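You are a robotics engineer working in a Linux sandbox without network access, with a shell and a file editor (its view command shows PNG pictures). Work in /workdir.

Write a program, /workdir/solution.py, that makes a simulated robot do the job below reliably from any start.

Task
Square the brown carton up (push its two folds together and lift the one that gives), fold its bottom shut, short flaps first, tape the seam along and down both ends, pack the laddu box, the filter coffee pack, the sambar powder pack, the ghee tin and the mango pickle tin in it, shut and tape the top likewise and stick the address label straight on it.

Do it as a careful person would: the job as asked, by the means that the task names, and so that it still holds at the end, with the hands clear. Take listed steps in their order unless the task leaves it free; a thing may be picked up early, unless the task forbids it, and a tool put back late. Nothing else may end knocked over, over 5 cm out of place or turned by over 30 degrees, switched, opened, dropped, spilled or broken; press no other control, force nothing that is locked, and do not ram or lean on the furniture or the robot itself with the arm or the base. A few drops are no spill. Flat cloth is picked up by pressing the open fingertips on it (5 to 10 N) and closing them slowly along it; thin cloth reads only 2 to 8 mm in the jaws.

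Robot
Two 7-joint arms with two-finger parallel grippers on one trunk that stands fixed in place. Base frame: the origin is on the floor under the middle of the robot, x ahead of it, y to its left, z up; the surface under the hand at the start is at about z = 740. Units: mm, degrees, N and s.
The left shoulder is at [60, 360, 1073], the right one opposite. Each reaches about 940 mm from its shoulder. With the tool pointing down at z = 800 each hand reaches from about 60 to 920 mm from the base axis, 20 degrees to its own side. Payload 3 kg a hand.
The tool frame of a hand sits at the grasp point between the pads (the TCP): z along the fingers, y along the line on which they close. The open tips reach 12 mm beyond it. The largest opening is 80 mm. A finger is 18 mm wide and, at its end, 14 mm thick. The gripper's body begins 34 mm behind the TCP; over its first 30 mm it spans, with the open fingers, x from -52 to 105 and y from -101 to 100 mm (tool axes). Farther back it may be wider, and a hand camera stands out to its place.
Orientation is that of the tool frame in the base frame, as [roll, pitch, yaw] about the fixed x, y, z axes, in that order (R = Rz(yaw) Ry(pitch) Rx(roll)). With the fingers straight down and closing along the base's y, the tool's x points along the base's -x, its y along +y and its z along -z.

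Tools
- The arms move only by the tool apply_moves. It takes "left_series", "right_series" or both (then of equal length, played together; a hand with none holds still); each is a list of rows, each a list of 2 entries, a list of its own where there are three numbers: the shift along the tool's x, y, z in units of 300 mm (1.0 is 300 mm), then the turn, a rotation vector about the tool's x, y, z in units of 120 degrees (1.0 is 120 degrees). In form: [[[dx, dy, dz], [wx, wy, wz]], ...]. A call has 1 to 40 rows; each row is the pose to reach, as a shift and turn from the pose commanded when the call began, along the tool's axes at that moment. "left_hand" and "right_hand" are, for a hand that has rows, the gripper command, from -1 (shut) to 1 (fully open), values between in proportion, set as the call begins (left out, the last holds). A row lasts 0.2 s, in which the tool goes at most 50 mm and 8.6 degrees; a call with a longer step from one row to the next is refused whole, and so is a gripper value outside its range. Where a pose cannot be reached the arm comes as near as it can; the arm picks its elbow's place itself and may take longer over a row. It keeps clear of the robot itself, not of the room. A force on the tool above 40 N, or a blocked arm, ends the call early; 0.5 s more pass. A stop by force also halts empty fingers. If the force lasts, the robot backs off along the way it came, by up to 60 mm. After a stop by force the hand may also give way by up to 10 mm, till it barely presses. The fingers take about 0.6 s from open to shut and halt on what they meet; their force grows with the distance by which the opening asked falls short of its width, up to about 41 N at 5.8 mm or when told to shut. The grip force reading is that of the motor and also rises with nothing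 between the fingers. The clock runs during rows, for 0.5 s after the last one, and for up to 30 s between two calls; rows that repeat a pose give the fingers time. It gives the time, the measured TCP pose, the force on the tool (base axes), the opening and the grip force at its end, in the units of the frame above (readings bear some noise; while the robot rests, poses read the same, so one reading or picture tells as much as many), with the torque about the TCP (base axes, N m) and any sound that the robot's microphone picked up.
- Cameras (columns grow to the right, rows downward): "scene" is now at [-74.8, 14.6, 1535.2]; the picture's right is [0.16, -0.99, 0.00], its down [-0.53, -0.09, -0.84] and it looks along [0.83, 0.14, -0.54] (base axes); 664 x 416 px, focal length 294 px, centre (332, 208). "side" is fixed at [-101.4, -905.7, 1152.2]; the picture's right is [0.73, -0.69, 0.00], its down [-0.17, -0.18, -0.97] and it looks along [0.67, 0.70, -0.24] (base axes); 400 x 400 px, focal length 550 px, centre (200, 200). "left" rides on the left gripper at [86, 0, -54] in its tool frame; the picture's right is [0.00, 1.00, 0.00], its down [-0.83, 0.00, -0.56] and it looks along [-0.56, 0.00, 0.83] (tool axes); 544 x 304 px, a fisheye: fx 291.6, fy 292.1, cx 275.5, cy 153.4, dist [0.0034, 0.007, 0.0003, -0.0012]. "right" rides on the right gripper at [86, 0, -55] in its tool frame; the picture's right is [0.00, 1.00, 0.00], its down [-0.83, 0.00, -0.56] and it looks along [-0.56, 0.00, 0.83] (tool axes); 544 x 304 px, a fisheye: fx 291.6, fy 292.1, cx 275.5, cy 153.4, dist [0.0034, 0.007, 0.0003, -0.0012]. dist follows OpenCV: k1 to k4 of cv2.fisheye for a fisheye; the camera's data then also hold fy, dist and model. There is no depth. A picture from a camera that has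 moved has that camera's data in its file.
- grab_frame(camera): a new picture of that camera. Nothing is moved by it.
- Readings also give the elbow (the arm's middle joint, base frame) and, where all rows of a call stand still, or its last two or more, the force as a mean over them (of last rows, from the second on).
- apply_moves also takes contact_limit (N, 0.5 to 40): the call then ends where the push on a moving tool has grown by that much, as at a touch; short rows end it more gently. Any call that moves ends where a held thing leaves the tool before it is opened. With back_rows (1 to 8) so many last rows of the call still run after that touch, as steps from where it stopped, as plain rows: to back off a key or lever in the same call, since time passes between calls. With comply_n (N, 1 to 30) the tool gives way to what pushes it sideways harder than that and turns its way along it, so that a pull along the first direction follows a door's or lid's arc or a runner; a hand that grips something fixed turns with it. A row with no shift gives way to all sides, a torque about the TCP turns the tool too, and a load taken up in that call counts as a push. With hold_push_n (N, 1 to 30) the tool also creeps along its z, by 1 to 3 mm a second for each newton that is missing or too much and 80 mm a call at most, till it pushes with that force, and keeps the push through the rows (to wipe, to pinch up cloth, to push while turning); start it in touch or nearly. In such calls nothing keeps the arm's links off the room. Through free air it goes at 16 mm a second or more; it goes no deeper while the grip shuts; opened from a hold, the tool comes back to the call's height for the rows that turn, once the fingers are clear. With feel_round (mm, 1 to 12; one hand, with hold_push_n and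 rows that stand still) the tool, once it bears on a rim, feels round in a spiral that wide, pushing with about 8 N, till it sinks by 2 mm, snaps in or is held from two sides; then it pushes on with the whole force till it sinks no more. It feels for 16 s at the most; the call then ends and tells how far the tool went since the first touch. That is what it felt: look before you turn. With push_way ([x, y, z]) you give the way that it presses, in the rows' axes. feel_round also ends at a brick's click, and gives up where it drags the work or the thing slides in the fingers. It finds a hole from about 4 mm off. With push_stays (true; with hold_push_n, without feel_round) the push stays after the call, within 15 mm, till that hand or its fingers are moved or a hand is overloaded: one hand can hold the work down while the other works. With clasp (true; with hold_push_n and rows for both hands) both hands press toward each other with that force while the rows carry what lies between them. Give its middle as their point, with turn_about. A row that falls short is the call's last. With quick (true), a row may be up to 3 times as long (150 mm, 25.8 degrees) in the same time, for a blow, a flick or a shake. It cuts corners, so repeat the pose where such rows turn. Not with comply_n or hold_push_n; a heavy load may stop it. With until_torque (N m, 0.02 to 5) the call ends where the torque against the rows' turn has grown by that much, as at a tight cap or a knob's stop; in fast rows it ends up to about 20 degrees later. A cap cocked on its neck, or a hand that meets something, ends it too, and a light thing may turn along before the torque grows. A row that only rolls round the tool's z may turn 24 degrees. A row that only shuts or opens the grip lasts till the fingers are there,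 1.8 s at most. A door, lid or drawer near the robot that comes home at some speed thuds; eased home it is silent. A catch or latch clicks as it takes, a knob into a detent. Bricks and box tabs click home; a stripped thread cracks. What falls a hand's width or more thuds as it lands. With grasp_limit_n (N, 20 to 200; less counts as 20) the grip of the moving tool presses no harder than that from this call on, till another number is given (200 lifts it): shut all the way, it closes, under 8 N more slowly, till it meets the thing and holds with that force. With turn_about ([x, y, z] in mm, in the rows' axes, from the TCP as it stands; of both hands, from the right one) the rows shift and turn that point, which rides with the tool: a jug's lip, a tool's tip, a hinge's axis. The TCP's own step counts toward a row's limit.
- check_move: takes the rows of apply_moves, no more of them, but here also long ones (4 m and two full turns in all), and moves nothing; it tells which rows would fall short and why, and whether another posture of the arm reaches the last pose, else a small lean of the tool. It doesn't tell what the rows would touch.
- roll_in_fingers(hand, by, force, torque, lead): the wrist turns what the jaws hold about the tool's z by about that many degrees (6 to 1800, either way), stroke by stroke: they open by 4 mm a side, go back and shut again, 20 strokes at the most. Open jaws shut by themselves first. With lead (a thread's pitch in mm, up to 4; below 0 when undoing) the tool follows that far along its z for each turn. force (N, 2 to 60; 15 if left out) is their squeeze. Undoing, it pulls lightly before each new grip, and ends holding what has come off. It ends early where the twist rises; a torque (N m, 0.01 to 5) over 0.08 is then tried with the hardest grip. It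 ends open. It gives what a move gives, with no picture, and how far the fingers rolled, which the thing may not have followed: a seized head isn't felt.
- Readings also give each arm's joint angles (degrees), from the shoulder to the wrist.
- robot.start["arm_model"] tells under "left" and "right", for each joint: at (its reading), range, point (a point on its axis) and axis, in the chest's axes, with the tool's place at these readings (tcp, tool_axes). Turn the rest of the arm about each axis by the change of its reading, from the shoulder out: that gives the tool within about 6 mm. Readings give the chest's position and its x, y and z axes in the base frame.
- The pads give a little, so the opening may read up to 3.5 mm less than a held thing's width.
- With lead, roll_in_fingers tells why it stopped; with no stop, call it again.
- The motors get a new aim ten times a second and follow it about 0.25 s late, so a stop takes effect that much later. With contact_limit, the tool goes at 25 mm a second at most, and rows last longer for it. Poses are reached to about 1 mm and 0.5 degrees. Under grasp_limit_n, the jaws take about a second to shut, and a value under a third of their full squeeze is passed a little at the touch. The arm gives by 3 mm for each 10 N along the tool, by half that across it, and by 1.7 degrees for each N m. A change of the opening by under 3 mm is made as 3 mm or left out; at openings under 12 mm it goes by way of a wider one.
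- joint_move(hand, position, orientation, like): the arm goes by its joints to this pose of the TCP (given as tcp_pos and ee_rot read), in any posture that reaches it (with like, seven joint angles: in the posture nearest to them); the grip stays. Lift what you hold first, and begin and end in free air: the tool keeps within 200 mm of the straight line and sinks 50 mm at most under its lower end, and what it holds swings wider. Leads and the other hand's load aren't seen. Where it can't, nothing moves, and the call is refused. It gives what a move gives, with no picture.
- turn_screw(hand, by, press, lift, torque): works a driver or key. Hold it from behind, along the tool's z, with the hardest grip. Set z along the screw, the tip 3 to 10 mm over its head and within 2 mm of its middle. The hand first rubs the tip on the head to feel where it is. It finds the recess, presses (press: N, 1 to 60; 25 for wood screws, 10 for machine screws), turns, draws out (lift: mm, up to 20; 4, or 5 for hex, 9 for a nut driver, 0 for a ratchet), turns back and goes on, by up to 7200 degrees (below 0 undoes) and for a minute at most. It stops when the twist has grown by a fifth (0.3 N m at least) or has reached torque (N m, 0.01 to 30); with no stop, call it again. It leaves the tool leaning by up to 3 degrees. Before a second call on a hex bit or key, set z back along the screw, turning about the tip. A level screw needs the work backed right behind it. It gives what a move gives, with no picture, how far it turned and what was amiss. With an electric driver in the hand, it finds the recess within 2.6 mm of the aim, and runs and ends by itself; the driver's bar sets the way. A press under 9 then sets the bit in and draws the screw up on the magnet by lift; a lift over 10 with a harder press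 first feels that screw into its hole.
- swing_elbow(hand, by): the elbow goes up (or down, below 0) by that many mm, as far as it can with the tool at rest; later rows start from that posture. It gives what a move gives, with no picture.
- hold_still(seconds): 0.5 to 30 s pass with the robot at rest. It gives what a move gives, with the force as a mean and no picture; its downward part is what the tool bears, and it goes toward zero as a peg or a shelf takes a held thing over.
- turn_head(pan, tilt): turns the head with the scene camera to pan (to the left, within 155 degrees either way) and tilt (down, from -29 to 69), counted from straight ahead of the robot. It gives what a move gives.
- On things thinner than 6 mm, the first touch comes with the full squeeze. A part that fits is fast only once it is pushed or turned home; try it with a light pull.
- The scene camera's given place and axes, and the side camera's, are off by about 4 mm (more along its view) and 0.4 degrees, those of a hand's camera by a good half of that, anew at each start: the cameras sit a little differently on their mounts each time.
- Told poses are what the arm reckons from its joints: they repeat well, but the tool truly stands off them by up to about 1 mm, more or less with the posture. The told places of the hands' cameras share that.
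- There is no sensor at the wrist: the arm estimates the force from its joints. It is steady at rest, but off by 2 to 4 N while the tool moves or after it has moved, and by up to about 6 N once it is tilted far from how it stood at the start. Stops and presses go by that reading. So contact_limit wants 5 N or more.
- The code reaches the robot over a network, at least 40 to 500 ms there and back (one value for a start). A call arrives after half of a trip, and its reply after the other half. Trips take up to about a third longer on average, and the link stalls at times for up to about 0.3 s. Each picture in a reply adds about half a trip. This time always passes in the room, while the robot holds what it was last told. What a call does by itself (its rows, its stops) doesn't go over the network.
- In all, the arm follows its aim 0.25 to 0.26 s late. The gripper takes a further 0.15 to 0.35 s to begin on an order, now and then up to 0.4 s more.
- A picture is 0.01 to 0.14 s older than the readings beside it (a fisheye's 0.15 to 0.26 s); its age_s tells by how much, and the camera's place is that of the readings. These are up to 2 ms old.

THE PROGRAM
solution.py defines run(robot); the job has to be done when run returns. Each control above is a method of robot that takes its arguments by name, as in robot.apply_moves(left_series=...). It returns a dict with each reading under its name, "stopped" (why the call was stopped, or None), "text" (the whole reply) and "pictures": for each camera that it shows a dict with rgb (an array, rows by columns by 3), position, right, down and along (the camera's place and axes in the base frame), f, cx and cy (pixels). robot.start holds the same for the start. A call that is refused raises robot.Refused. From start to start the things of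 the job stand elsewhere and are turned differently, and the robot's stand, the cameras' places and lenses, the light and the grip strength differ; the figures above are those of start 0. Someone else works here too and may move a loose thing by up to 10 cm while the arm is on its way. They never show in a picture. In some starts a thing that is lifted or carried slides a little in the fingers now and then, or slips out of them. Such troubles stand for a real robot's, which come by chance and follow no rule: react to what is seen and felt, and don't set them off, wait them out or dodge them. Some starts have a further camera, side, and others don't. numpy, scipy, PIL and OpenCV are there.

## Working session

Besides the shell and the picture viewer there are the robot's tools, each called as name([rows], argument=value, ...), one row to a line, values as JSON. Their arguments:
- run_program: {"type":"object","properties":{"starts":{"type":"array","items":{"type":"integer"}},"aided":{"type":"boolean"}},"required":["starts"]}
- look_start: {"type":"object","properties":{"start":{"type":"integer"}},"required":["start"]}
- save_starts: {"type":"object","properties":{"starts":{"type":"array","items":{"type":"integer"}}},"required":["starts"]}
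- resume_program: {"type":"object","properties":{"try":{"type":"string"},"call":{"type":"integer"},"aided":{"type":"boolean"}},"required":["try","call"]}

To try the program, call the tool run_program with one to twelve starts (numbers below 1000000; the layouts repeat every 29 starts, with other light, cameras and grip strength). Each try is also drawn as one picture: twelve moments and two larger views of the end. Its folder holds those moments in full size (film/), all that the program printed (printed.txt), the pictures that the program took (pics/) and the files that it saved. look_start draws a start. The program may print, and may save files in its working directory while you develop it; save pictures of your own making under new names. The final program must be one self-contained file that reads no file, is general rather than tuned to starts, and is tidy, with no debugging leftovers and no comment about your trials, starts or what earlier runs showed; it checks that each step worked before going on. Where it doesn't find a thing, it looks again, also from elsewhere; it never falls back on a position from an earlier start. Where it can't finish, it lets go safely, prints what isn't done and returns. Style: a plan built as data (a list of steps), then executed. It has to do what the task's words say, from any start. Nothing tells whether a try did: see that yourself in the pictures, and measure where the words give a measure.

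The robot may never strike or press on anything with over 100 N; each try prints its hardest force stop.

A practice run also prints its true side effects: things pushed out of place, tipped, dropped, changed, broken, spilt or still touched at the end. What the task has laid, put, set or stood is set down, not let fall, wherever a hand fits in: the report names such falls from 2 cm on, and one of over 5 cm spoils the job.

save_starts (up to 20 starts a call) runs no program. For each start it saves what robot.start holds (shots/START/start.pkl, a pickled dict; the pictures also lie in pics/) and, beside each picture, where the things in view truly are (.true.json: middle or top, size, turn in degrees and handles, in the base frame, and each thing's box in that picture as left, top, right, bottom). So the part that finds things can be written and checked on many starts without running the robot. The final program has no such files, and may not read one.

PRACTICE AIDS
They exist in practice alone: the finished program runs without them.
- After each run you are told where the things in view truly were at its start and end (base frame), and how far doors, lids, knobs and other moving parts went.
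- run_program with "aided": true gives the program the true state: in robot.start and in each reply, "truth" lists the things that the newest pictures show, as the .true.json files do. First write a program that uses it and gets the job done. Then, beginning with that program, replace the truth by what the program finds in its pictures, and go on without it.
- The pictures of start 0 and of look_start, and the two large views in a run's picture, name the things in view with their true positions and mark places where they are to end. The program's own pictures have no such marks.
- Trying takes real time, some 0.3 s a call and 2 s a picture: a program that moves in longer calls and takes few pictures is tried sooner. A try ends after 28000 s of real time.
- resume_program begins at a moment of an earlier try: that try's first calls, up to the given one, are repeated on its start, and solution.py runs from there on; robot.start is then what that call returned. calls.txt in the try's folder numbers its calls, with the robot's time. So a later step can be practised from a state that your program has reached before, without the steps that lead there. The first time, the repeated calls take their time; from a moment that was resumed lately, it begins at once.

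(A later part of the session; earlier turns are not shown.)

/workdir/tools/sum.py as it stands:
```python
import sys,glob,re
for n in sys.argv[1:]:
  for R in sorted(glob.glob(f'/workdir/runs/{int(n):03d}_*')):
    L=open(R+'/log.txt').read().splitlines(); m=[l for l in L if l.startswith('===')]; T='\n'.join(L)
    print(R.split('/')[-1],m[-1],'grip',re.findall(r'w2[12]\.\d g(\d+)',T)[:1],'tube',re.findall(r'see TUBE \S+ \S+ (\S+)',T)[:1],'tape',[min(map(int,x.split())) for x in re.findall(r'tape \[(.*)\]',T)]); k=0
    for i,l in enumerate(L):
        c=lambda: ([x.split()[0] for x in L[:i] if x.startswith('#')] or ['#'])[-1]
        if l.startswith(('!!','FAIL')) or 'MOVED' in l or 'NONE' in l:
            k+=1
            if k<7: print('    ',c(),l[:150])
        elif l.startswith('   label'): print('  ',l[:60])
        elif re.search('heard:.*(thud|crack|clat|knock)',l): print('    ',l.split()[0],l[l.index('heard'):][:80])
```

run_program(starts=[35,39,40,43,33,42,34,30,32,44], aided=true)

```text
start 35: the program ran to its end; ended at 975 s after 358 calls; force stops 0; side effects: none; picture: runs/075_start35/film.png
truly, at the start (base frame, mm): laddu box middle [612.0, 271.0, 757.0], turned 4.0 degrees; brown carton inside top [656.0, -46.0, 818.0], turned -105.0 degrees; filter coffee pack middle [630.0, 131.0, 758.0], turned 6.0 degrees; sambar powder pack middle [757.0, 293.0, 755.0], turned -29.0 degrees; ghee tin middle [782.0, 161.0, 760.0], turned -59.0 degrees; mango pickle tin middle [879.0, 143.0, 760.0], turned -126.0 degrees; address label middle [959.0, -299.0, 815.0], turned -104.0 degrees; brown carton back wall middle [659.0, -203.0, 751.0], turned to 178.0 degrees (shut 90.0, open 0.0); brown carton right bottom flap middle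 [568.0, -214.0, 744.0], turned to -0.0 degrees (shut 90.0, open 0.0); brown carton back bottom flap middle [574.0, -179.0, 751.0], turned to 0.0 degrees (shut 90.0, open 0.0); brown carton back top flap middle [745.0, -226.0, 751.0], turned to 0.0 degrees (shut 90.0, open 0.0); brown carton front bottom flap middle [613.0, -34.0, 742.0], turned to 0.0 degrees (shut 90.0, open 0.0); brown carton front top flap middle [785.0, -82.0, 742.0], turned to 0.0 degrees (shut 90.0, open 0.0); brown carton left wall middle [708.0, -24.0, 748.0], turned to 2.0 degrees (shut 90.0, open 0.0); brown carton left bottom flap middle [627.0, -2.0, 748.0], turned to 0.0 degrees (shut 90.0, open 0.0); brown carton left top flap middle [790.0, -47.0, 748.0], turned to 0.0 degrees (shut 90.0, open 0.0)
truly, at the end (base frame, mm): brown carton middle [762.0, -29.0, 792.0], turned -90.0 degrees; address label middle [653.0, -33.0, 845.0], turned 0.0 degrees; brown carton left top flap middle [684.0, 46.0, 839.0], turned to 89.8 degrees (shut 90.0, open 0.0); brown carton back top flap middle [646.0, -26.0, 843.0], turned to 90.1 degrees (shut 90.0, open 0.0); brown carton front top flap middle [723.0, -29.0, 843.0], turned to 90.0 degrees (shut 90.0, open 0.0); brown carton left wall middle [685.0, 84.0, 792.0], turned to 91.1 degrees (shut 90.0, open 0.0); brown carton back wall middle [608.0, -26.0, 792.0], turned to 88.9 degrees (shut 90.0, open 0.0); brown carton right top flap middle [685.0, -101.0, 839.0], turned to 89.8 degrees (shut 90.0, open 0.0); brown carton right wall middle [684.0, -139.0, 792.0], turned to 91.1 degrees (shut 90.0, open 0.0)
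truly, parts that move: brown carton back wall turns from 90 (shut) to 0 (open) degrees: 178 at the start, 45 to 178 on the way, 88.9 at the end; brown carton right bottom flap turns from 90 (shut) to 0 (open) degrees: -0 at the start, -0 to 111.4 on the way, 89.7 at the end; brown carton back bottom flap turns from 90 (shut) to 0 (open) degrees: 0 at the start, 0 to 90.3 on the way, 90 at the end; brown carton back top flap turns from 90 (shut) to 0 (open) degrees: 0 at the start, -101.3 to 90.1 on the way, 90.1 at the end; brown carton front bottom flap turns from 90 (shut) to 0 (open) degrees: 0 at the start, 0 to 90.3 on the way, 90 at the end; brown carton front top flap turns from 90 (shut) to 0 (open) degrees: 0 at the start, -101.7 to 90.1 on the way, 90 at the end; brown carton left wall turns from 90 (shut) to 0 (open) degrees: 2 at the start, 2 to 135 on the way, 91.1 at the end; brown carton left bottom flap turns from 90 (shut) to 0 (open) degrees: 0 at the start, 0 to 119.1 on the way, 89.7 at the end

start 39: the program ran to its end; ended at 863 s after 350 calls; force stops 0; side effects: none; picture: runs/075_start39/film.png
truly, at the start (base frame, mm): brown carton middle [719.0, -102.0, 742.0], turned -111.0 degrees; laddu box middle [612.0, 207.0, 757.0], turned 2.0 degrees; brown carton inside top [677.0, -87.0, 818.0], turned -111.0 degrees; filter coffee pack middle [662.0, 105.0, 758.0], turned -3.0 degrees; sambar powder pack middle [751.0, 248.0, 755.0], turned 13.0 degrees; ghee tin middle [760.0, 122.0, 760.0], turned -94.0 degrees; mango pickle tin middle [834.0, 119.0, 760.0], turned -91.0 degrees; address label middle [914.0, -266.0, 815.0], turned -106.0 degrees; brown carton right bottom flap middle [574.0, -245.0, 744.0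], turned to -0.0 degrees (shut 90.0, open 0.0); brown carton back bottom flap middle [583.0, -211.0, 751.0], turned to 0.0 degrees (shut 90.0, open 0.0); brown carton back wall middle [666.0, -243.0, 751.0], turned to 178.0 degrees (shut 90.0, open 0.0); brown carton back top flap middle [749.0, -274.0, 751.0], turned to 0.0 degrees (shut 90.0, open 0.0); brown carton front bottom flap middle [636.0, -71.0, 742.0], turned to 0.0 degrees (shut 90.0, open 0.0); brown carton left bottom flap middle [652.0, -39.0, 748.0], turned to 0.0 degrees (shut 90.0, open 0.0); brown carton left wall middle [731.0, -69.0, 748.0], turned to 2.0 degrees (shut 90.0, open 0.0); brown carton front top flap middle [802.0, -134.0, 742.0], turned to 0.0 degrees (shut 90.0, open 0.0)
truly, at the end (base frame, mm): brown carton middle [755.0, 12.0, 792.0], turned -89.0 degrees; address label middle [646.0, 8.0, 845.0], turned 1.0 degrees; brown carton left top flap middle [677.0, 86.0, 839.0], turned to 89.8 degrees (shut 90.0, open 0.0); brown carton back top flap middle [640.0, 12.0, 843.0], turned to 90.1 degrees (shut 90.0, open 0.0); brown carton front top flap middle [717.0, 12.0, 843.0], turned to 90.1 degrees (shut 90.0, open 0.0); brown carton left wall middle [677.0, 124.0, 792.0], turned to 90.5 degrees (shut 90.0, open 0.0); brown carton right top flap middle [680.0, -62.0, 839.0], turned to 89.8 degrees (shut 90.0, open 0.0); brown carton back wall middle [602.0, 12.0, 792.0], turned to 89.5 degrees (shut 90.0, open 0.0); brown carton right wall middle [680.0, -100.0, 792.0], turned to 90.5 degrees (shut 90.0, open 0.0)
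truly, parts that move: brown carton right bottom flap turns from 90 (shut) to 0 (open) degrees: -0 at the start, -0 to 111.3 on the way, 89.7 at the end; brown carton back bottom flap turns from 90 (shut) to 0 (open) degrees: 0 at the start, 0 to 90.3 on the way, 90 at the end; brown carton back wall turns from 90 (shut) to 0 (open) degrees: 178 at the start, 45 to 178 on the way, 89.5 at the end; brown carton back top flap turns from 90 (shut) to 0 (open) degrees: 0 at the start, -101.3 to 90.2 on the way, 90.1 at the end; brown carton front bottom flap turns from 90 (shut) to 0 (open) degrees: 0 at the start, 0 to 90.3 on the way, 90 at the end; brown carton left bottom flap turns from 90 (shut) to 0 (open) degrees: 0 at the start, 0 to 118.2 on the way, 89.7 at the end; brown carton left wall turns from 90 (shut) to 0 (open) degrees: 2 at the start, 2 to 135 on the way, 90.5 at the end; brown carton front top flap turns from 90 (shut) to 0 (open) degrees: 0 at the start, -101.5 to 90.1 on the way, 90.1 at the end

start 40: the program ran to its end; ended at 847 s after 346 calls; force stops 0; side effects: none; picture: runs/075_start40/film.png
truly, at the start (base frame, mm): brown carton middle [711.0, -82.0, 742.0], turned -100.0 degrees; laddu box middle [632.0, 244.0, 757.0], turned -22.0 degrees; brown carton inside top [667.0, -75.0, 818.0], turned -100.0 degrees; filter coffee pack middle [650.0, 126.0, 758.0], turned 24.0 degrees; sambar powder pack middle [850.0, 185.0, 755.0], turned -13.0 degrees; ghee tin middle [764.0, 86.0, 760.0], turned -91.0 degrees; mango pickle tin middle [842.0, 85.0, 760.0], turned -111.0 degrees; address label middle [929.0, -324.0, 815.0], turned -76.0 degrees; brown carton back bottom flap middle [598.0, -215.0, 751.0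], turned to 0.0 degrees (shut 90.0, open 0.0); brown carton right bottom flap middle [596.0, -250.0, 744.0], turned to -0.0 degrees (shut 90.0, open 0.0); brown carton back wall middle [686.0, -230.0, 751.0], turned to 178.0 degrees (shut 90.0, open 0.0); brown carton front bottom flap middle [624.0, -67.0, 742.0], turned to 0.0 degrees (shut 90.0, open 0.0); brown carton left bottom flap middle [634.0, -33.0, 748.0], turned to 0.0 degrees (shut 90.0, open 0.0); brown carton back top flap middle [773.0, -245.0, 751.0], turned to 0.0 degrees (shut 90.0, open 0.0); brown carton left wall middle [717.0, -48.0, 748.0], turned to 2.0 degrees (shut 90.0, open 0.0); brown carton front top flap middle [799.0, -97.0, 742.0], turned to 0.0 degrees (shut 90.0, open 0.0)
truly, at the end (base frame, mm): brown carton middle [755.0, -140.0, 792.0], turned -91.0 degrees; address label middle [646.0, -140.0, 845.0], turned -1.0 degrees; brown carton right top flap middle [677.0, -211.0, 839.0], turned to 90.0 degrees (shut 90.0, open 0.0); brown carton back top flap middle [640.0, -136.0, 843.0], turned to 90.3 degrees (shut 90.0, open 0.0); brown carton left top flap middle [680.0, -64.0, 839.0], turned to 90.0 degrees (shut 90.0, open 0.0); brown carton right wall middle [676.0, -249.0, 792.0], turned to 90.5 degrees (shut 90.0, open 0.0); brown carton front top flap middle [717.0, -139.0, 843.0], turned to 90.3 degrees (shut 90.0, open 0.0); brown carton left wall middle [681.0, -26.0, 792.0], turned to 90.5 degrees (shut 90.0, open 0.0); brown carton back wall middle [602.0, -135.0, 792.0], turned to 89.5 degrees (shut 90.0, open 0.0)
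truly, parts that move: brown carton back bottom flap turns from 90 (shut) to 0 (open) degrees: 0 at the start, -0.2 to 90.3 on the way, 90 at the end; brown carton right bottom flap turns from 90 (shut) to 0 (open) degrees: -0 at the start, -0 to 111.4 on the way, 89.7 at the end; brown carton back wall turns from 90 (shut) to 0 (open) degrees: 178 at the start, 45 to 178 on the way, 89.5 at the end; brown carton front bottom flap turns from 90 (shut) to 0 (open) degrees: 0 at the start, 0 to 90.3 on the way, 90 at the end; brown carton left bottom flap turns from 90 (shut) to 0 (open) degrees: 0 at the start, 0 to 118 on the way, 89.7 at the end; brown carton back top flap turns from 90 (shut) to 0 (open) degrees: 0 at the start, -100.5 to 90.3 on the way, 90.3 at the end; brown carton left wall turns from 90 (shut) to 0 (open) degrees: 2 at the start, 2 to 135 on the way, 90.5 at the end; brown carton front top flap turns from 90 (shut) to 0 (open) degrees: 0 at the start, -101.5 to 90.3 on the way, 90.3 at the end

start 43: the program ran to its end; ended at 887 s after 364 calls; force stops 0; side effects: none; picture: runs/075_start43/film.png
truly, at the start (base frame, mm): brown carton middle [656.0, -82.0, 742.0], turned -74.0 degrees; laddu box middle [638.0, 293.0, 757.0], turned 16.0 degrees; brown carton inside top [614.0, -94.0, 818.0], turned -74.0 degrees; filter coffee pack middle [636.0, 132.0, 758.0], turned -25.0 degrees; sambar powder pack middle [809.0, 205.0, 755.0], turned -29.0 degrees; ghee tin middle [756.0, 110.0, 760.0], turned -92.0 degrees; mango pickle tin middle [831.0, 88.0, 760.0], turned -93.0 degrees; address label middle [946.0, -286.0, 815.0], turned -92.0 degrees; brown carton back bottom flap middle [612.0, -250.0, 751.0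], turned to 0.0 degrees (shut 90.0, open 0.0); brown carton back wall middle [697.0, -226.0, 751.0], turned to 178.0 degrees (shut 90.0, open 0.0); brown carton front bottom flap middle [571.0, -106.0, 742.0], turned to 0.0 degrees (shut 90.0, open 0.0); brown carton right bottom flap middle [625.0, -283.0, 744.0], turned to -0.0 degrees (shut 90.0, open 0.0); brown carton left bottom flap middle [565.0, -71.0, 748.0], turned to 0.0 degrees (shut 90.0, open 0.0); brown carton right wall middle [707.0, -260.0, 744.0], turned to 2.0 degrees (shut 90.0, open 0.0); brown carton left wall middle [647.0, -48.0, 748.0], turned to 2.0 degrees (shut 90.0, open 0.0); brown carton back top flap middle [783.0, -202.0, 751.0], turned to 0.0 degrees (shut 90.0, open 0.0)
truly, at the end (base frame, mm): brown carton middle [756.0, -92.0, 792.0], turned -96.0 degrees; address label middle [645.0, -86.0, 845.0], turned -6.0 degrees; brown carton left top flap middle [688.0, -13.0, 839.0], turned to 89.8 degrees (shut 90.0, open 0.0); brown carton right top flap middle [670.0, -159.0, 839.0], turned to 89.8 degrees (shut 90.0, open 0.0); brown carton back top flap middle [640.0, -84.0, 843.0], turned to 90.1 degrees (shut 90.0, open 0.0); brown carton left wall middle [691.0, 26.0, 792.0], turned to 88.1 degrees (shut 90.0, open 0.0); brown carton right wall middle [667.0, -197.0, 792.0], turned to 88.1 degrees (shut 90.0, open 0.0); brown carton front top flap middle [718.0, -88.0, 843.0], turned to 90.1 degrees (shut 90.0, open 0.0); brown carton back wall middle [603.0, -80.0, 792.0], turned to 91.9 degrees (shut 90.0, open 0.0)
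truly, parts that move: brown carton back bottom flap turns from 90 (shut) to 0 (open) degrees: 0 at the start, 0 to 90.3 on the way, 90 at the end; brown carton back wall turns from 90 (shut) to 0 (open) degrees: 178 at the start, 45 to 178 on the way, 91.9 at the end; brown carton front bottom flap turns from 90 (shut) to 0 (open) degrees: 0 at the start, 0 to 90.3 on the way, 90 at the end; brown carton right bottom flap turns from 90 (shut) to 0 (open) degrees: -0 at the start, -0 to 117.2 on the way, 89.7 at the end; brown carton left bottom flap turns from 90 (shut) to 0 (open) degrees: 0 at the start, 0 to 113.9 on the way, 89.7 at the end; brown carton right wall turns from 90 (shut) to 0 (open) degrees: 2 at the start, 2 to 135 on the way, 88.1 at the end; brown carton left wall turns from 90 (shut) to 0 (open) degrees: 2 at the start, 2 to 135 on the way, 88.1 at the end; brown carton back top flap turns from 90 (shut) to 0 (open) degrees: 0 at the start, -100.1 to 90.1 on the way, 90.1 at the end
Trouble in 'pack the laddu box': the hand has landed on the laddu box

start 33: the program ran to its end; ended at 687 s after 314 calls; force stops 0; side effects: laddu box was let fall 3 cm into its place; picture: runs/075_start33/film.png
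truly, at the start (base frame, mm): brown carton middle [671.0, -129.0, 742.0], turned -88.0 degrees; laddu box middle [702.0, 211.0, 757.0], turned -15.0 degrees; brown carton inside top [627.0, -130.0, 818.0], turned -88.0 degrees; filter coffee pack middle [702.0, 62.0, 758.0], turned 18.0 degrees; sambar powder pack middle [828.0, 226.0, 755.0], turned -6.0 degrees; ghee tin middle [804.0, 50.0, 760.0], turned -96.0 degrees; mango pickle tin middle [881.0, 113.0, 760.0], turned -80.0 degrees; address label middle [963.0, -311.0, 815.0], turned -118.0 degrees; brown carton back bottom flap middle [587.0, -281.0, 751.0], turned to 0.0 degrees (shut 90.0, open 0.0); brown carton right bottom flap middle [593.0, -316.0, 744.0], turned to -0.0 degrees (shut 90.0, open 0.0); brown carton back wall middle [676.0, -278.0, 751.0], turned to 178.0 degrees (shut 90.0, open 0.0); brown carton right wall middle [677.0, -314.0, 744.0], turned to 2.0 degrees (shut 90.0, open 0.0); brown carton back top flap middle [765.0, -275.0, 751.0], turned to 0.0 degrees (shut 90.0, open 0.0); brown carton right top flap middle [762.0, -311.0, 744.0], turned to -0.0 degrees (shut 90.0, open 0.0); brown carton front bottom flap middle [582.0, -132.0, 742.0], turned to 0.0 degrees (shut 90.0, open 0.0); brown carton left bottom flap middle [585.0, -96.0, 748.0], turned to 0.0 degrees (shut 90.0, open 0.0)
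truly, at the end (base frame, mm): brown carton middle [684.0, -244.0, 792.0], turned -128.0 degrees; laddu box middle [598.0, -210.0, 764.0], turned -17.0 degrees; brown carton inside top [623.0, -197.0, 748.0], turned -128.0 degrees; filter coffee pack middle [701.0, 305.0, 758.0], turned -13.0 degrees; sambar powder pack middle [828.0, 226.0, 755.0], turned -6.0 degrees; ghee tin middle [736.0, 102.0, 760.0], turned -96.0 degrees; mango pickle tin middle [667.0, 114.0, 760.0], turned -85.0 degrees; address label middle [963.0, -311.0, 815.0], turned -118.0 degrees; brown carton right top flap middle [536.0, -309.0, 863.0], turned to -51.3 degrees (shut 90.0, open 0.0); brown carton front top flap middle [707.0, -262.0, 868.0], turned to -50.1 degrees (shut 90.0, open 0.0); brown carton back top flap middle [539.0, -132.0, 867.0], turned to -50.6 degrees (shut 90.0, open 0.0); brown carton right wall middle [554.0, -285.0, 792.0], turned to 89.3 degrees (shut 90.0, open 0.0); brown carton left top flap middle [710.0, -85.0, 863.0], turned to -51.2 degrees (shut 90.0, open 0.0); brown carton back wall middle [562.0, -150.0, 792.0], turned to 90.7 degrees (shut 90.0, open 0.0); brown carton right bottom flap middle [577.0, -255.0, 746.0], turned to 89.9 degrees (shut 90.0, open 0.0); brown carton front bottom flap middle [654.0, -220.0, 742.0], turned to 90.2 degrees (shut 90.0, open 0.0)
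truly, parts that move: brown carton back bottom flap turns from 90 (shut) to 0 (open) degrees: 0 at the start, -0.2 to 90.3 on the way, 90.2 at the end; brown carton right bottom flap turns from 90 (shut) to 0 (open) degrees: -0 at the start, -0 to 115.5 on the way, 89.9 at the end; brown carton back wall turns from 90 (shut) to 0 (open) degrees: 178 at the start, 45 to 178 on the way, 90.7 at the end; brown carton right wall turns from 90 (shut) to 0 (open) degrees: 2 at the start, 2 to 135 on the way, 89.3 at the end; brown carton back top flap turns from 90 (shut) to 0 (open) degrees: 0 at the start, -101.1 to 2.1 on the way, -50.6 at the end; brown carton right top flap turns from 90 (shut) to 0 (open) degrees: -0 at the start, -104 to -0 on the way, -51.3 at the end; brown carton front bottom flap turns from 90 (shut) to 0 (open) degrees: 0 at the start, 0 to 90.3 on the way, 90.2 at the end; brown carton left bottom flap turns from 90 (shut) to 0 (open) degrees: 0 at the start, 0 to 115.6 on the way, 89.9 at the end
Trouble in 'pack the filter coffee pack': the left hand fell short of its pose
Trouble in 'pack the filter coffee pack': the left hand fell short of its pose
Trouble in 'pack the filter coffee pack': the left hand fell short of its pose
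Trouble in 'pack the filter coffee pack': the left hand fell short of its pose

start 42: the program ran to its end; ended at 1136 s after 449 calls; force stops 0; side effects: none; picture: runs/075_start42/film.png
truly, at the start (base frame, mm): brown carton middle [650.0, -264.0, 742.0], turned -65.0 degrees; laddu box middle [649.0, 27.0, 757.0], turned 18.0 degrees; brown carton inside top [610.0, -283.0, 818.0], turned -65.0 degrees; filter coffee pack middle [606.0, -88.0, 758.0], turned -13.0 degrees; sambar powder pack middle [790.0, 79.0, 755.0], turned -3.0 degrees; ghee tin middle [768.0, -72.0, 760.0], turned -116.0 degrees; mango pickle tin middle [887.0, -29.0, 760.0], turned -111.0 degrees; address label middle [914.0, -450.0, 815.0], turned -103.0 degrees; brown carton back bottom flap middle [634.0, -438.0, 751.0], turned to 0.0 degrees (shut 90.0, open 0.0); brown carton front bottom flap middle [570.0, -302.0, 742.0], turned to 0.0 degrees (shut 90.0, open 0.0); brown carton right bottom flap middle [653.0, -468.0, 744.0], turned to -0.0 degrees (shut 90.0, open 0.0); brown carton left bottom flap middle [558.0, -269.0, 748.0], turned to 0.0 degrees (shut 90.0, open 0.0); brown carton back wall middle [714.0, -399.0, 751.0], turned to 178.0 degrees (shut 90.0, open 0.0); brown carton left wall middle [635.0, -232.0, 748.0], turned to 2.0 degrees (shut 90.0, open 0.0); brown carton back top flap middle [795.0, -361.0, 751.0], turned to 0.0 degrees (shut 90.0, open 0.0); brown carton front top flap middle [730.0, -226.0, 742.0], turned to 0.0 degrees (shut 90.0, open 0.0)
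truly, at the end (base frame, mm): brown carton middle [751.0, -143.0, 792.0], turned -93.0 degrees; address label middle [638.0, -144.0, 845.0], turned -3.0 degrees; brown carton right top flap middle [670.0, -215.0, 839.0], turned to 89.9 degrees (shut 90.0, open 0.0); brown carton back top flap middle [636.0, -142.0, 843.0], turned to 90.3 degrees (shut 90.0, open 0.0); brown carton right wall middle [669.0, -253.0, 792.0], turned to 88.3 degrees (shut 90.0, open 0.0); brown carton left top flap middle [679.0, -68.0, 839.0], turned to 89.9 degrees (shut 90.0, open 0.0); brown carton front top flap middle [713.0, -141.0, 843.0], turned to 90.2 degrees (shut 90.0, open 0.0); brown carton left wall middle [680.0, -30.0, 792.0], turned to 88.2 degrees (shut 90.0, open 0.0); brown carton back wall middle [598.0, -140.0, 792.0], turned to 91.7 degrees (shut 90.0, open 0.0)
truly, parts that move: brown carton back bottom flap turns from 90 (shut) to 0 (open) degrees: 0 at the start, 0 to 90.3 on the way, 90 at the end; brown carton front bottom flap turns from 90 (shut) to 0 (open) degrees: 0 at the start, 0 to 90.3 on the way, 90 at the end; brown carton right bottom flap turns from 90 (shut) to 0 (open) degrees: -0 at the start, -0.1 to 114.8 on the way, 89.7 at the end; brown carton left bottom flap turns from 90 (shut) to 0 (open) degrees: 0 at the start, 0 to 116.4 on the way, 89.7 at the end; brown carton back wall turns from 90 (shut) to 0 (open) degrees: 178 at the start, 45 to 178 on the way, 91.7 at the end; brown carton left wall turns from 90 (shut) to 0 (open) degrees: 2 at the start, 2 to 135 on the way, 88.2 at the end; brown carton back top flap turns from 90 (shut) to 0 (open) degrees: 0 at the start, -100.1 to 90.3 on the way, 90.3 at the end; brown carton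 front top flap turns from 90 (shut) to 0 (open) degrees: 0 at the start, -101 to 90.2 on the way, 90.2 at the end
Trouble in 'pack the ghee tin': the ghee tin is not square in the jaws

start 34: the program ran to its end; ended at 1031 s after 369 calls; force stops 0; side effects: none; picture: runs/075_start34/film.png
truly, at the start (base frame, mm): brown carton middle [678.0, -94.0, 742.0], turned -96.0 degrees; laddu box middle [629.0, 221.0, 757.0], turned -1.0 degrees; brown carton inside top [634.0, -90.0, 818.0], turned -96.0 degrees; filter coffee pack middle [651.0, 107.0, 758.0], turned 5.0 degrees; sambar powder pack middle [868.0, 180.0, 755.0], turned 28.0 degrees; ghee tin middle [756.0, 130.0, 760.0], turned -103.0 degrees; mango pickle tin middle [889.0, 64.0, 760.0], turned -63.0 degrees; address label middle [914.0, -191.0, 815.0], turned -107.0 degrees; brown carton back bottom flap middle [574.0, -234.0, 751.0], turned to 0.0 degrees (shut 90.0, open 0.0); brown carton right bottom flap middle [575.0, -270.0, 744.0], turned to -0.0 degrees (shut 90.0, open 0.0); brown carton back wall middle [663.0, -243.0, 751.0], turned to 178.0 degrees (shut 90.0, open 0.0); brown carton front bottom flap middle [590.0, -85.0, 742.0], turned to 0.0 degrees (shut 90.0, open 0.0); brown carton back top flap middle [751.0, -252.0, 751.0], turned to 0.0 degrees (shut 90.0, open 0.0); brown carton left bottom flap middle [597.0, -51.0, 748.0], turned to 0.0 degrees (shut 90.0, open 0.0); brown carton left wall middle [681.0, -59.0, 748.0], turned to 2.0 degrees (shut 90.0, open 0.0); brown carton front top flap middle [766.0, -103.0, 742.0], turned to 0.0 degrees (shut 90.0, open 0.0)
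truly, at the end (base frame, mm): brown carton middle [764.0, 83.0, 792.0], turned -93.0 degrees; address label middle [650.0, 86.0, 845.0], turned -3.0 degrees; brown carton back top flap middle [649.0, 89.0, 843.0], turned to 90.2 degrees (shut 90.0, open 0.0); brown carton left top flap middle [691.0, 161.0, 839.0], turned to 89.9 degrees (shut 90.0, open 0.0); brown carton front top flap middle [726.0, 85.0, 843.0], turned to 90.2 degrees (shut 90.0, open 0.0); brown carton right top flap middle [683.0, 14.0, 839.0], turned to 89.9 degrees (shut 90.0, open 0.0); brown carton back wall middle [611.0, 91.0, 792.0], turned to 90.1 degrees (shut 90.0, open 0.0); brown carton left wall middle [693.0, 199.0, 792.0], turned to 89.9 degrees (shut 90.0, open 0.0); brown carton right wall middle [681.0, -24.0, 792.0], turned to 89.9 degrees (shut 90.0, open 0.0); red tape gun middle [762.0, -471.0, 769.0], turned -7.0 degrees
truly, parts that move: brown carton back bottom flap turns from 90 (shut) to 0 (open) degrees: 0 at the start, 0 to 90.3 on the way, 90 at the end; brown carton right bottom flap turns from 90 (shut) to 0 (open) degrees: -0 at the start, -0 to 114.5 on the way, 89.7 at the end; brown carton back wall turns from 90 (shut) to 0 (open) degrees: 178 at the start, 45 to 178 on the way, 90.1 at the end; brown carton front bottom flap turns from 90 (shut) to 0 (open) degrees: 0 at the start, 0 to 90.3 on the way, 90 at the end; brown carton back top flap turns from 90 (shut) to 0 (open) degrees: 0 at the start, -100.2 to 90.3 on the way, 90.2 at the end; brown carton left bottom flap turns from 90 (shut) to 0 (open) degrees: 0 at the start, 0 to 116.4 on the way, 89.7 at the end; brown carton left wall turns from 90 (shut) to 0 (open) degrees: 2 at the start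, 2 to 135 on the way, 89.9 at the end; brown carton front top flap turns from 90 (shut) to 0 (open) degrees: 0 at the start, -101.3 to 90.3 on the way, 90.2 at the end

start 30: the program ran to its end; ended at 100 s after 48 calls; force stops 3, the hardest at 40 N; side effects: none; picture: runs/075_start30/film.png
truly, at the start (base frame, mm): brown carton middle [692.0, -106.0, 742.0], turned -77.0 degrees; laddu box middle [633.0, 288.0, 757.0], turned 5.0 degrees; brown carton inside top [649.0, -116.0, 818.0], turned -77.0 degrees; filter coffee pack middle [658.0, 123.0, 758.0], turned -9.0 degrees; sambar powder pack middle [823.0, 266.0, 755.0], turned -9.0 degrees; ghee tin middle [758.0, 144.0, 760.0], turned -66.0 degrees; mango pickle tin middle [868.0, 174.0, 760.0], turned -81.0 degrees; address label middle [894.0, -286.0, 815.0], turned -86.0 degrees; brown carton back bottom flap middle [638.0, -272.0, 751.0], turned to 0.0 degrees (shut 90.0, open 0.0); brown carton front bottom flap middle [606.0, -125.0, 742.0], turned to 0.0 degrees (shut 90.0, open 0.0); brown carton left bottom flap middle [602.0, -90.0, 748.0], turned to 0.0 degrees (shut 90.0, open 0.0); brown carton back wall middle [725.0, -252.0, 751.0], turned to 178.0 degrees (shut 90.0, open 0.0); brown carton left wall middle [685.0, -72.0, 748.0], turned to 2.0 degrees (shut 90.0, open 0.0); brown carton back top flap middle [812.0, -233.0, 751.0], turned to 0.0 degrees (shut 90.0, open 0.0); brown carton front top flap middle [779.0, -87.0, 742.0], turned to 0.0 degrees (shut 90.0, open 0.0); brown carton left top flap middle [767.0, -53.0, 748.0], turned to 0.0 degrees (shut 90.0, open 0.0)
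truly, at the end (base frame, mm): brown carton middle [692.0, -106.0, 742.0], turned -77.0 degrees; laddu box middle [633.0, 288.0, 757.0], turned 5.0 degrees; brown carton inside top [649.0, -116.0, 818.0], turned -77.0 degrees; filter coffee pack middle [658.0, 123.0, 758.0], turned -9.0 degrees; sambar powder pack middle [823.0, 266.0, 755.0], turned -9.0 degrees; ghee tin middle [758.0, 144.0, 760.0], turned -66.0 degrees; mango pickle tin middle [868.0, 174.0, 760.0], turned -81.0 degrees; address label middle [894.0, -286.0, 815.0], turned -86.0 degrees; brown carton back bottom flap middle [638.0, -272.0, 751.0], turned to 0.0 degrees (shut 90.0, open 0.0); brown carton back wall middle [725.0, -252.0, 751.0], turned to 178.0 degrees (shut 90.0, open 0.0)
truly, parts that move: brown carton back bottom flap turns from 90 (shut) to 0 (open) degrees: 0 at the start, 0 to 0 on the way, 0 at the end; brown carton front bottom flap turns from 90 (shut) to 0 (open) degrees: 0 at the start, 0 to 0 on the way, 0 at the end; brown carton left bottom flap turns from 90 (shut) to 0 (open) degrees: 0 at the start, 0 to 0 on the way, 0 at the end; brown carton back wall turns from 90 (shut) to 0 (open) degrees: 178 at the start, 178 to 178 on the way, 178 at the end; brown carton left wall turns from 90 (shut) to 0 (open) degrees: 2 at the start, 2 to 2 on the way, 2 at the end; brown carton back top flap turns from 90 (shut) to 0 (open) degrees: 0 at the start, 0 to 0 on the way, 0 at the end; brown carton front top flap turns from 90 (shut) to 0 (open) degrees: 0 at the start, 0 to 0 on the way, 0 at the end; brown carton left top flap turns from 90 (shut) to 0 (open) degrees: 0 at the start, 0 to 0 on the way, 0 at the end
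Trouble in 'square the carton up': the arm stopped: stopped in row 16 (right hand): the force on the tool passed its limit at 40 N (the readings are from after the stop); the commanded pose is now the measured one
Trouble in 'square the carton up': the arm stopped: stopped in row 16 (right hand): the force on the tool passed its limit at 40 N (the readings are from after the stop); the commanded pose is now the measured one
Trouble in 'square the carton up': the arm stopped: stopped in row 16 (right hand): the force on the tool passed its limit at 40 N (the readings are from after the stop); the commanded pose is now the measured one

start 32: the program ran to its end; ended at 1019 s after 395 calls; force stops 0; side effects: none; picture: runs/075_start32/film.png
truly, at the start (base frame, mm): brown carton middle [735.0, -113.0, 742.0], turned -123.0 degrees; laddu box middle [655.0, 303.0, 757.0], turned 23.0 degrees; brown carton inside top [698.0, -88.0, 818.0], turned -123.0 degrees; filter coffee pack middle [652.0, 180.0, 758.0], turned -22.0 degrees; sambar powder pack middle [797.0, 273.0, 755.0], turned -3.0 degrees; ghee tin middle [795.0, 98.0, 760.0], turned -91.0 degrees; mango pickle tin middle [866.0, 195.0, 760.0], turned -87.0 degrees; address label middle [897.0, -261.0, 815.0], turned -88.0 degrees; brown carton right bottom flap middle [563.0, -221.0, 744.0], turned to -0.0 degrees (shut 90.0, open 0.0); brown carton back bottom flap middle [579.0, -190.0, 751.0], turned to 0.0 degrees (shut 90.0, open 0.0); brown carton back wall middle [653.0, -238.0, 751.0], turned to 178.0 degrees (shut 90.0, open 0.0); brown carton back top flap middle [727.0, -287.0, 751.0], turned to 0.0 degrees (shut 90.0, open 0.0); brown carton front bottom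 flap middle [661.0, -64.0, 742.0], turned to 0.0 degrees (shut 90.0, open 0.0); brown carton left bottom flap middle [683.0, -37.0, 748.0], turned to 0.0 degrees (shut 90.0, open 0.0); brown carton left wall middle [754.0, -83.0, 748.0], turned to 2.0 degrees (shut 90.0, open 0.0); brown carton front top flap middle [809.0, -161.0, 742.0], turned to 0.0 degrees (shut 90.0, open 0.0)
truly, at the end (base frame, mm): brown carton middle [759.0, -81.0, 792.0], turned -93.0 degrees; address label middle [649.0, -75.0, 845.0], turned -3.0 degrees; brown carton left top flap middle [686.0, -3.0, 839.0], turned to 89.9 degrees (shut 90.0, open 0.0); brown carton right top flap middle [678.0, -151.0, 839.0], turned to 89.9 degrees (shut 90.0, open 0.0); brown carton back top flap middle [643.0, -75.0, 843.0], turned to 90.3 degrees (shut 90.0, open 0.0); brown carton left wall middle [688.0, 35.0, 792.0], turned to 89.9 degrees (shut 90.0, open 0.0); brown carton front top flap middle [721.0, -79.0, 843.0], turned to 90.2 degrees (shut 90.0, open 0.0); brown carton right wall middle [676.0, -189.0, 792.0], turned to 89.9 degrees (shut 90.0, open 0.0); brown carton back wall middle [605.0, -73.0, 792.0], turned to 90.1 degrees (shut 90.0, open 0.0); red tape gun middle [740.0, -472.0, 769.0], turned 3.0 degrees
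truly, parts that move: brown carton right bottom flap turns from 90 (shut) to 0 (open) degrees: -0 at the start, -0.1 to 112 on the way, 89.7 at the end; brown carton back bottom flap turns from 90 (shut) to 0 (open) degrees: 0 at the start, 0 to 90.3 on the way, 90 at the end; brown carton back wall turns from 90 (shut) to 0 (open) degrees: 178 at the start, 45 to 178 on the way, 90.1 at the end; brown carton back top flap turns from 90 (shut) to 0 (open) degrees: 0 at the start, -101.3 to 90.3 on the way, 90.3 at the end; brown carton front bottom flap turns from 90 (shut) to 0 (open) degrees: 0 at the start, 0 to 90.3 on the way, 90 at the end; brown carton left bottom flap turns from 90 (shut) to 0 (open) degrees: 0 at the start, 0 to 118.2 on the way, 89.7 at the end; brown carton left wall turns from 90 (shut) to 0 (open) degrees: 2 at the start, 2 to 135 on the way, 89.9 at the end; brown carton front top flap turns from 90 (shut) to 0 (open) degrees: 0 at the start, -101.6 to 90.3 on the way, 90.2 at the end
Trouble in 'tape the bottom': the arm stopped: stopped in row 5 (right hand): the held thing left the tool; the commanded pose is now the measured one
Trouble in 'tape the top': the arm stopped: stopped in row 4 (right hand): the held thing left the tool; the commanded pose is now the measured one

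start 44: the program ran to its end; ended at 807 s after 349 calls; force stops 0; side effects: none; picture: runs/075_start44/film.png
truly, at the start (base frame, mm): brown carton middle [715.0, -65.0, 742.0], turned -90.0 degrees; laddu box middle [630.0, 240.0, 757.0], turned 2.0 degrees; brown carton inside top [670.0, -65.0, 818.0], turned -90.0 degrees; filter coffee pack middle [630.0, 130.0, 758.0], turned 2.0 degrees; sambar powder pack middle [775.0, 240.0, 755.0], turned 2.0 degrees; ghee tin middle [755.0, 135.0, 760.0], turned -90.0 degrees; mango pickle tin middle [850.0, 135.0, 760.0], turned -90.0 degrees; address label middle [920.0, -310.0, 815.0], turned -90.0 degrees; brown carton back bottom flap middle [626.0, -215.0, 751.0], turned to 0.0 degrees (shut 90.0, open 0.0); brown carton right bottom flap middle [630.0, -250.0, 744.0], turned to -0.0 degrees (shut 90.0, open 0.0); brown carton back wall middle [715.0, -215.0, 751.0], turned to 178.0 degrees (shut 90.0, open 0.0); brown carton right wall middle [715.0, -251.0, 744.0], turned to 2.0 degrees (shut 90.0, open 0.0); brown carton front bottom flap middle [626.0, -65.0, 742.0], turned to 0.0 degrees (shut 90.0, open 0.0); brown carton back top flap middle [804.0, -215.0, 751.0], turned to 0.0 degrees (shut 90.0, open 0.0); brown carton left bottom flap middle [630.0, -30.0, 748.0], turned to 0.0 degrees (shut 90.0, open 0.0); brown carton left wall middle [715.0, -30.0, 748.0], turned to 2.0 degrees (shut 90.0, open 0.0)
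truly, at the end (base frame, mm): brown carton middle [753.0, -128.0, 792.0], turned -98.0 degrees; address label middle [639.0, -122.0, 845.0], turned -7.0 degrees; brown carton right top flap middle [665.0, -193.0, 839.0], turned to 89.9 degrees (shut 90.0, open 0.0); brown carton left top flap middle [688.0, -48.0, 839.0], turned to 89.9 degrees (shut 90.0, open 0.0); brown carton right wall middle [661.0, -231.0, 792.0], turned to 87.5 degrees (shut 90.0, open 0.0); brown carton back top flap middle [638.0, -118.0, 843.0], turned to 90.3 degrees (shut 90.0, open 0.0); brown carton front top flap middle [715.0, -123.0, 843.0], turned to 90.2 degrees (shut 90.0, open 0.0); brown carton left wall middle [691.0, -10.0, 792.0], turned to 87.5 degrees (shut 90.0, open 0.0); brown carton back wall middle [600.0, -113.0, 792.0], turned to 92.5 degrees (shut 90.0, open 0.0); red tape gun middle [741.0, -504.0, 769.0], turned 11.0 degrees
truly, parts that move: brown carton back bottom flap turns from 90 (shut) to 0 (open) degrees: 0 at the start, 0 to 90.3 on the way, 90 at the end; brown carton right bottom flap turns from 90 (shut) to 0 (open) degrees: -0 at the start, -0 to 119 on the way, 89.7 at the end; brown carton back wall turns from 90 (shut) to 0 (open) degrees: 178 at the start, 45 to 178 on the way, 92.5 at the end; brown carton right wall turns from 90 (shut) to 0 (open) degrees: 2 at the start, 2 to 135 on the way, 87.5 at the end; brown carton front bottom flap turns from 90 (shut) to 0 (open) degrees: 0 at the start, 0 to 90.3 on the way, 90 at the end; brown carton back top flap turns from 90 (shut) to 0 (open) degrees: 0 at the start, -100.4 to 90.3 on the way, 90.3 at the end; brown carton left bottom flap turns from 90 (shut) to 0 (open) degrees: 0 at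 the start, 0 to 112.1 on the way, 89.7 at the end; brown carton left wall turns from 90 (shut) to 0 (open) degrees: 2 at the start, 2 to 135 on the way, 87.5 at the end
```

```bash
cd /workdir && cp solution.py /tmp/sol_075.py; python3 tools/sum.py 75; echo; sed -n '/=== square/,/!!/p' runs/075_start30/log.txt | cut -c1-220
```

```text
075_start30 === square the carton up @10 t=11 real=17 grip [] tube [] tape []
     #14 !! Trouble in 'square the carton up': the arm stopped: stopped in row 16 (right hand): the force on the tool passed its limit at 40 N (the readings ar
     #26 !! Trouble in 'square the carton up': the arm stopped: stopped in row 16 (right hand): the force on the tool passed its limit at 40 N (the readings ar
     #38 !! Trouble in 'square the carton up': the arm stopped: stopped in row 16 (right hand): the force on the tool passed its limit at 40 N (the readings ar
     #46 FAIL square the carton up
075_start32 === end @393 t=1018 real=1009 grip ['24'] tube ['[-19]'] tape [32, 78, 105, 26, 79, 100]
     #87 !! Trouble in 'tape the bottom': the arm stopped: stopped in row 5 (right hand): the held thing left the tool; the commanded pose is now the measured 
     #104    see TAPE_GUN [722,-517] 21.2  m0.88 s1.00  MOVED 28
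     #301 !! Trouble in 'tape the top': the arm stopped: stopped in row 4 (right hand): the held thing left the tool; the commanded pose is now the measured one
      label [-32.8  -0.3   0. ] 89.77980764213447 0.9858645
075_start33 === pack the filter coffee pack @219 t=487 real=465 grip ['23'] tube ['[-19]'] tape [34, 68, 78]
     #227    see UPRIGHT_SPREAD [629,-196] 33.1 [76,38,110,97] m0.54 s0.87 err[4.4 3.9] 71.1 MOVED 31
     #232 !! Trouble in 'pack the filter coffee pack': the left hand fell short of its pose
     #255 !! Trouble in 'pack the filter coffee pack': the left hand fell short of its pose
     #278 !! Trouble in 'pack the filter coffee pack': the left hand fell short of its pose
     #301 !! Trouble in 'pack the filter coffee pack': the left hand fell short of its pose
     #312 FAIL pack the filter coffee pack
075_start34 === end @367 t=1029 real=996 grip ['36'] tube ['[-15]'] tape [26, 72, 93, 26, 75, 90]
      label [-35.3  -2.5   0. ] 89.74479823007186 0.96451616
075_start35 === end @356 t=974 real=974 grip ['38'] tube ['[-13]'] tape [27, 78, 95, 26, 73, 89]
      label [-31.1  -5.    0. ] -89.62734050757331 0.9365374
075_start39 === end @348 t=862 real=889 grip ['45'] tube ['[-13]'] tape [29, 75, 102, 25, 74, 94]
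     #31    see TUBE [641,-216] -11.3 [-13] m0.97 s0.99 err[-1.9 -3. ] -0.3 MOVED 26
      label [-32.3  -2.7   0. ] 89.69263094025501 0.9730191
075_start40 === end @344 t=846 real=884 grip ['35'] tube ['[-22]'] tape [32, 77, 92, 27, 81, 88]
      label [-32.6  -3.1   0. ] 88.81525395609026 0.94256043
075_start42 === end @447 t=1135 real=1058 grip ['28'] tube ['[-16]'] tape [34, 70, 92, 29, 79, 89]
     #292 !! Trouble in 'pack the ghee tin': the ghee tin is not square in the jaws
     #302    see ghee tin [649,277] 66.2  m0.71 s1.00 err[1.3 4.4] -14.8 MOVED 82
      label [-35.8  -5.2   0. ] 89.41514023815168 0.9308288
075_start43 === end @362 t=886 real=895 grip ['38'] tube ['[-15]'] tape [31, 71, 88, 22, 84, 87]
     #156 !! Trouble in 'pack the laddu box': the hand has landed on the laddu box
     #166    see laddu box [630,353] 16.1  m0.95 s0.98 err[-0.  -2.4] 0.1 MOVED 61
      label [-31.1  -3.8   0. ] -89.9714524729738 0.9598248
075_start44 === end @347 t=807 real=843 grip ['38'] tube ['[-14]'] tape [32, 76, 97, 24, 80, 88]
     #31    see TUBE [646,-218] -9.7 [-14] m0.97 s0.99 err[ 2.3 -6. ] 0.3 MOVED 29
      label [-36.4  -6.7   0. ] 89.96844331472857 0.97801185

=== square the carton up @10 t=11 real=17
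#11 L[637,-22,1017] R[638,-337,1016] | C[692,-106,742]13  
   see FLAT [710,-180] 13.5  m0.92 s1.00 err[ 1.  -0.9] 0.5 
#14 L[681,-63,773] w49.9 R[738,-296,775] w49.9 | C[692,-106,742]13  stopped in row 16 (right hand): the force on the tool passed its limit at 40 N (the readin
!! Trouble in 'square the carton up': the arm stopped: stopped in row 16 (right hand): the force on the tool passed its limit at 40 N (the readings are from after the stop); the commanded pose is now the measured one
```

```bash
cd /workdir && sed -n '/=== pack the laddu/,$p' runs/075_start33/log.txt | cut -c1-240 | head -40
```

```text
=== pack the laddu box @202 t=451 real=435
#203 L[630,169,1050] | C[734,-210,792]-14 btf=-51 ftf=-51 ltf=-52 rtf=-52 
#204 L[706,211,990] w79.6 | C[734,-210,792]-14 btf=-51 ftf=-51 ltf=-52 rtf=-52 
#205 L[706,211,892] | C[734,-210,792]-14 btf=-51 ftf=-51 ltf=-52 rtf=-52 
   see laddu box [701,209] -16.0  m0.99 s1.00 err[-0.6 -2.3] -1.0 
#207 L[701,208,797] w79.6 | C[734,-210,792]-14 btf=-51 ftf=-51 ltf=-52 rtf=-52 lad[657,217,757]-15 
#208 L[701,209,772] | C[734,-210,792]-14 btf=-51 ftf=-51 ltf=-52 rtf=-52 lad[641,220,757]-15 
#209 L[701,209,772] w53.8 g18 | C[734,-210,792]-14 btf=-51 ftf=-51 ltf=-52 rtf=-52 
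#210 L[700,209,990] | C[734,-210,792]-14 btf=-51 ftf=-51 ltf=-52 rtf=-52 lad[642,222,972]-12t4 
#211 R[622,-256,1085] | C[734,-210,792]-14 btf=-51 ftf=-51 ltf=-52 rtf=-52 
   see UPRIGHT_SPREAD [660,-192] -14.0 [51,63,57,60] m0.92 s0.96 err[ 1.  -0.1] -0.0 
#213 R[600,-420,1150] | C[734,-210,792]-14 btf=-51 ftf=-51 ltf=-52 rtf=-52 
#214 L[659,-223,844] | C[691,-237,804]-33t95 ftf=-50 lad[598,-208,847]-19t27 
#215 L[658,-223,794] | C[683,-242,792]-38 ftf=-50 lad[598,-207,799]-20t28 
#216 L[658,-223,795] w65.1 | C[683,-244,792]-38 ftf=-50 lad[597,-210,764]-17t4 
#217 L[646,-210,990] | C[684,-244,792]-38 btf=-51 ftf=-50 ltf=-51 rtf=-51 
#218 L[646,-210,990] w80.0 | C[684,-244,792]-38 btf=-51 ftf=-50 ltf=-51 rtf=-51 
=== pack the filter coffee pack @219 t=487 real=465
#220 L[704,308,990] w80.0 | C[684,-244,792]-38 btf=-51 ftf=-50 ltf=-51 rtf=-51 
#221 L[703,308,893] | C[684,-244,792]-38 btf=-51 ftf=-50 ltf=-51 rtf=-51 
   see filter coffee pack [703,309] -12.3  m0.98 s1.00 err[-0.6 -0.8] -0.3 
#223 L[703,310,798] w72.2 | C[684,-244,792]-38 btf=-51 ftf=-50 ltf=-51 rtf=-51 
#224 L[703,309,773] | C[684,-244,792]-38 btf=-51 ftf=-50 ltf=-51 rtf=-51 
#225 L[703,309,773] w49.1 g19 | C[684,-244,792]-38 btf=-51 ftf=-50 ltf=-51 rtf=-51 
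#226 L[703,309,990] | C[684,-244,792]-38 btf=-51 ftf=-50 ltf=-51 rtf=-51 fil[704,309,975]-12 
#227 R[622,-252,1085] | C[684,-244,792]-38 btf=-51 ftf=-50 ltf=-51 rtf=-51 
   see UPRIGHT_SPREAD [629,-196] 33.1 [76,38,110,97] m0.54 s0.87 err[4.4 3.9] 71.1 MOVED 31
#229 R[591,-256,1085] | C[684,-244,792]-38 btf=-51 ftf=-50 ltf=-51 rtf=-51 
   see UPRIGHT_SPREAD [625,-198] 32.7 [75,30,104,112] m0.52 s0.94 err[ 1.9 -0.1] 70.7 
#231 R[600,-420,1150] | C[684,-244,792]-38 btf=-51 ftf=-50 ltf=-51 rtf=-51 
#232 L[615,-158,989] e[1,13,144]/1 q[46,68,12,24,-33,101,-102] | C[684,-244,792]-38 btf=-51 ftf=-50 ltf=-51 rtf=-51 fil[614,-154,975]32t16  left hand out of reach, approached as far as the arm can: row 20 (row 20: the arm is stretched; shor
!! Trouble in 'pack the filter coffee pack': the left hand fell short of its pose
#235 L[616,-158,990] w49.1 g18 | C[684,-244,792]-38 btf=-51 ftf=-50 ltf=-51 rtf=-51 
#236 L[614,-156,1012] e[-2,2,-68]/0 q[49,64,2,26,-24,101,-104] | C[684,-244,792]-38 btf=-51 ftf=-50 ltf=-51 rtf=-51 fil[613,-152,997]31t15  left hand out of reach, approached as far as the arm can: row 2 (row 2: the arm is stretched; short 
#237 R[600,-420,1150] | C[684,-244,792]-38 btf=-51 ftf=-50 ltf=-51 rtf=-51 
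#238 L[703,310,823] | C[684,-244,792]-38 btf=-51 ftf=-50 ltf=-51 rtf=-51 fil[704,309,808]-12 
#239 L[703,310,774] | C[684,-244,792]-38 btf=-51 ftf=-50 ltf=-51 rtf=-51 fil[704,310,758]-12 
#240 L[703,310,773] w60.1 | C[684,-244,792]-38 btf=-51 ftf=-50 ltf=-51 rtf=-51 
#241 L[703,310,990] | C[684,-244,792]-38 btf=-51 ftf=-50 ltf=-51 rtf=-51 
#242 Jr [-1,-4,3,111,0,73,2] 
```

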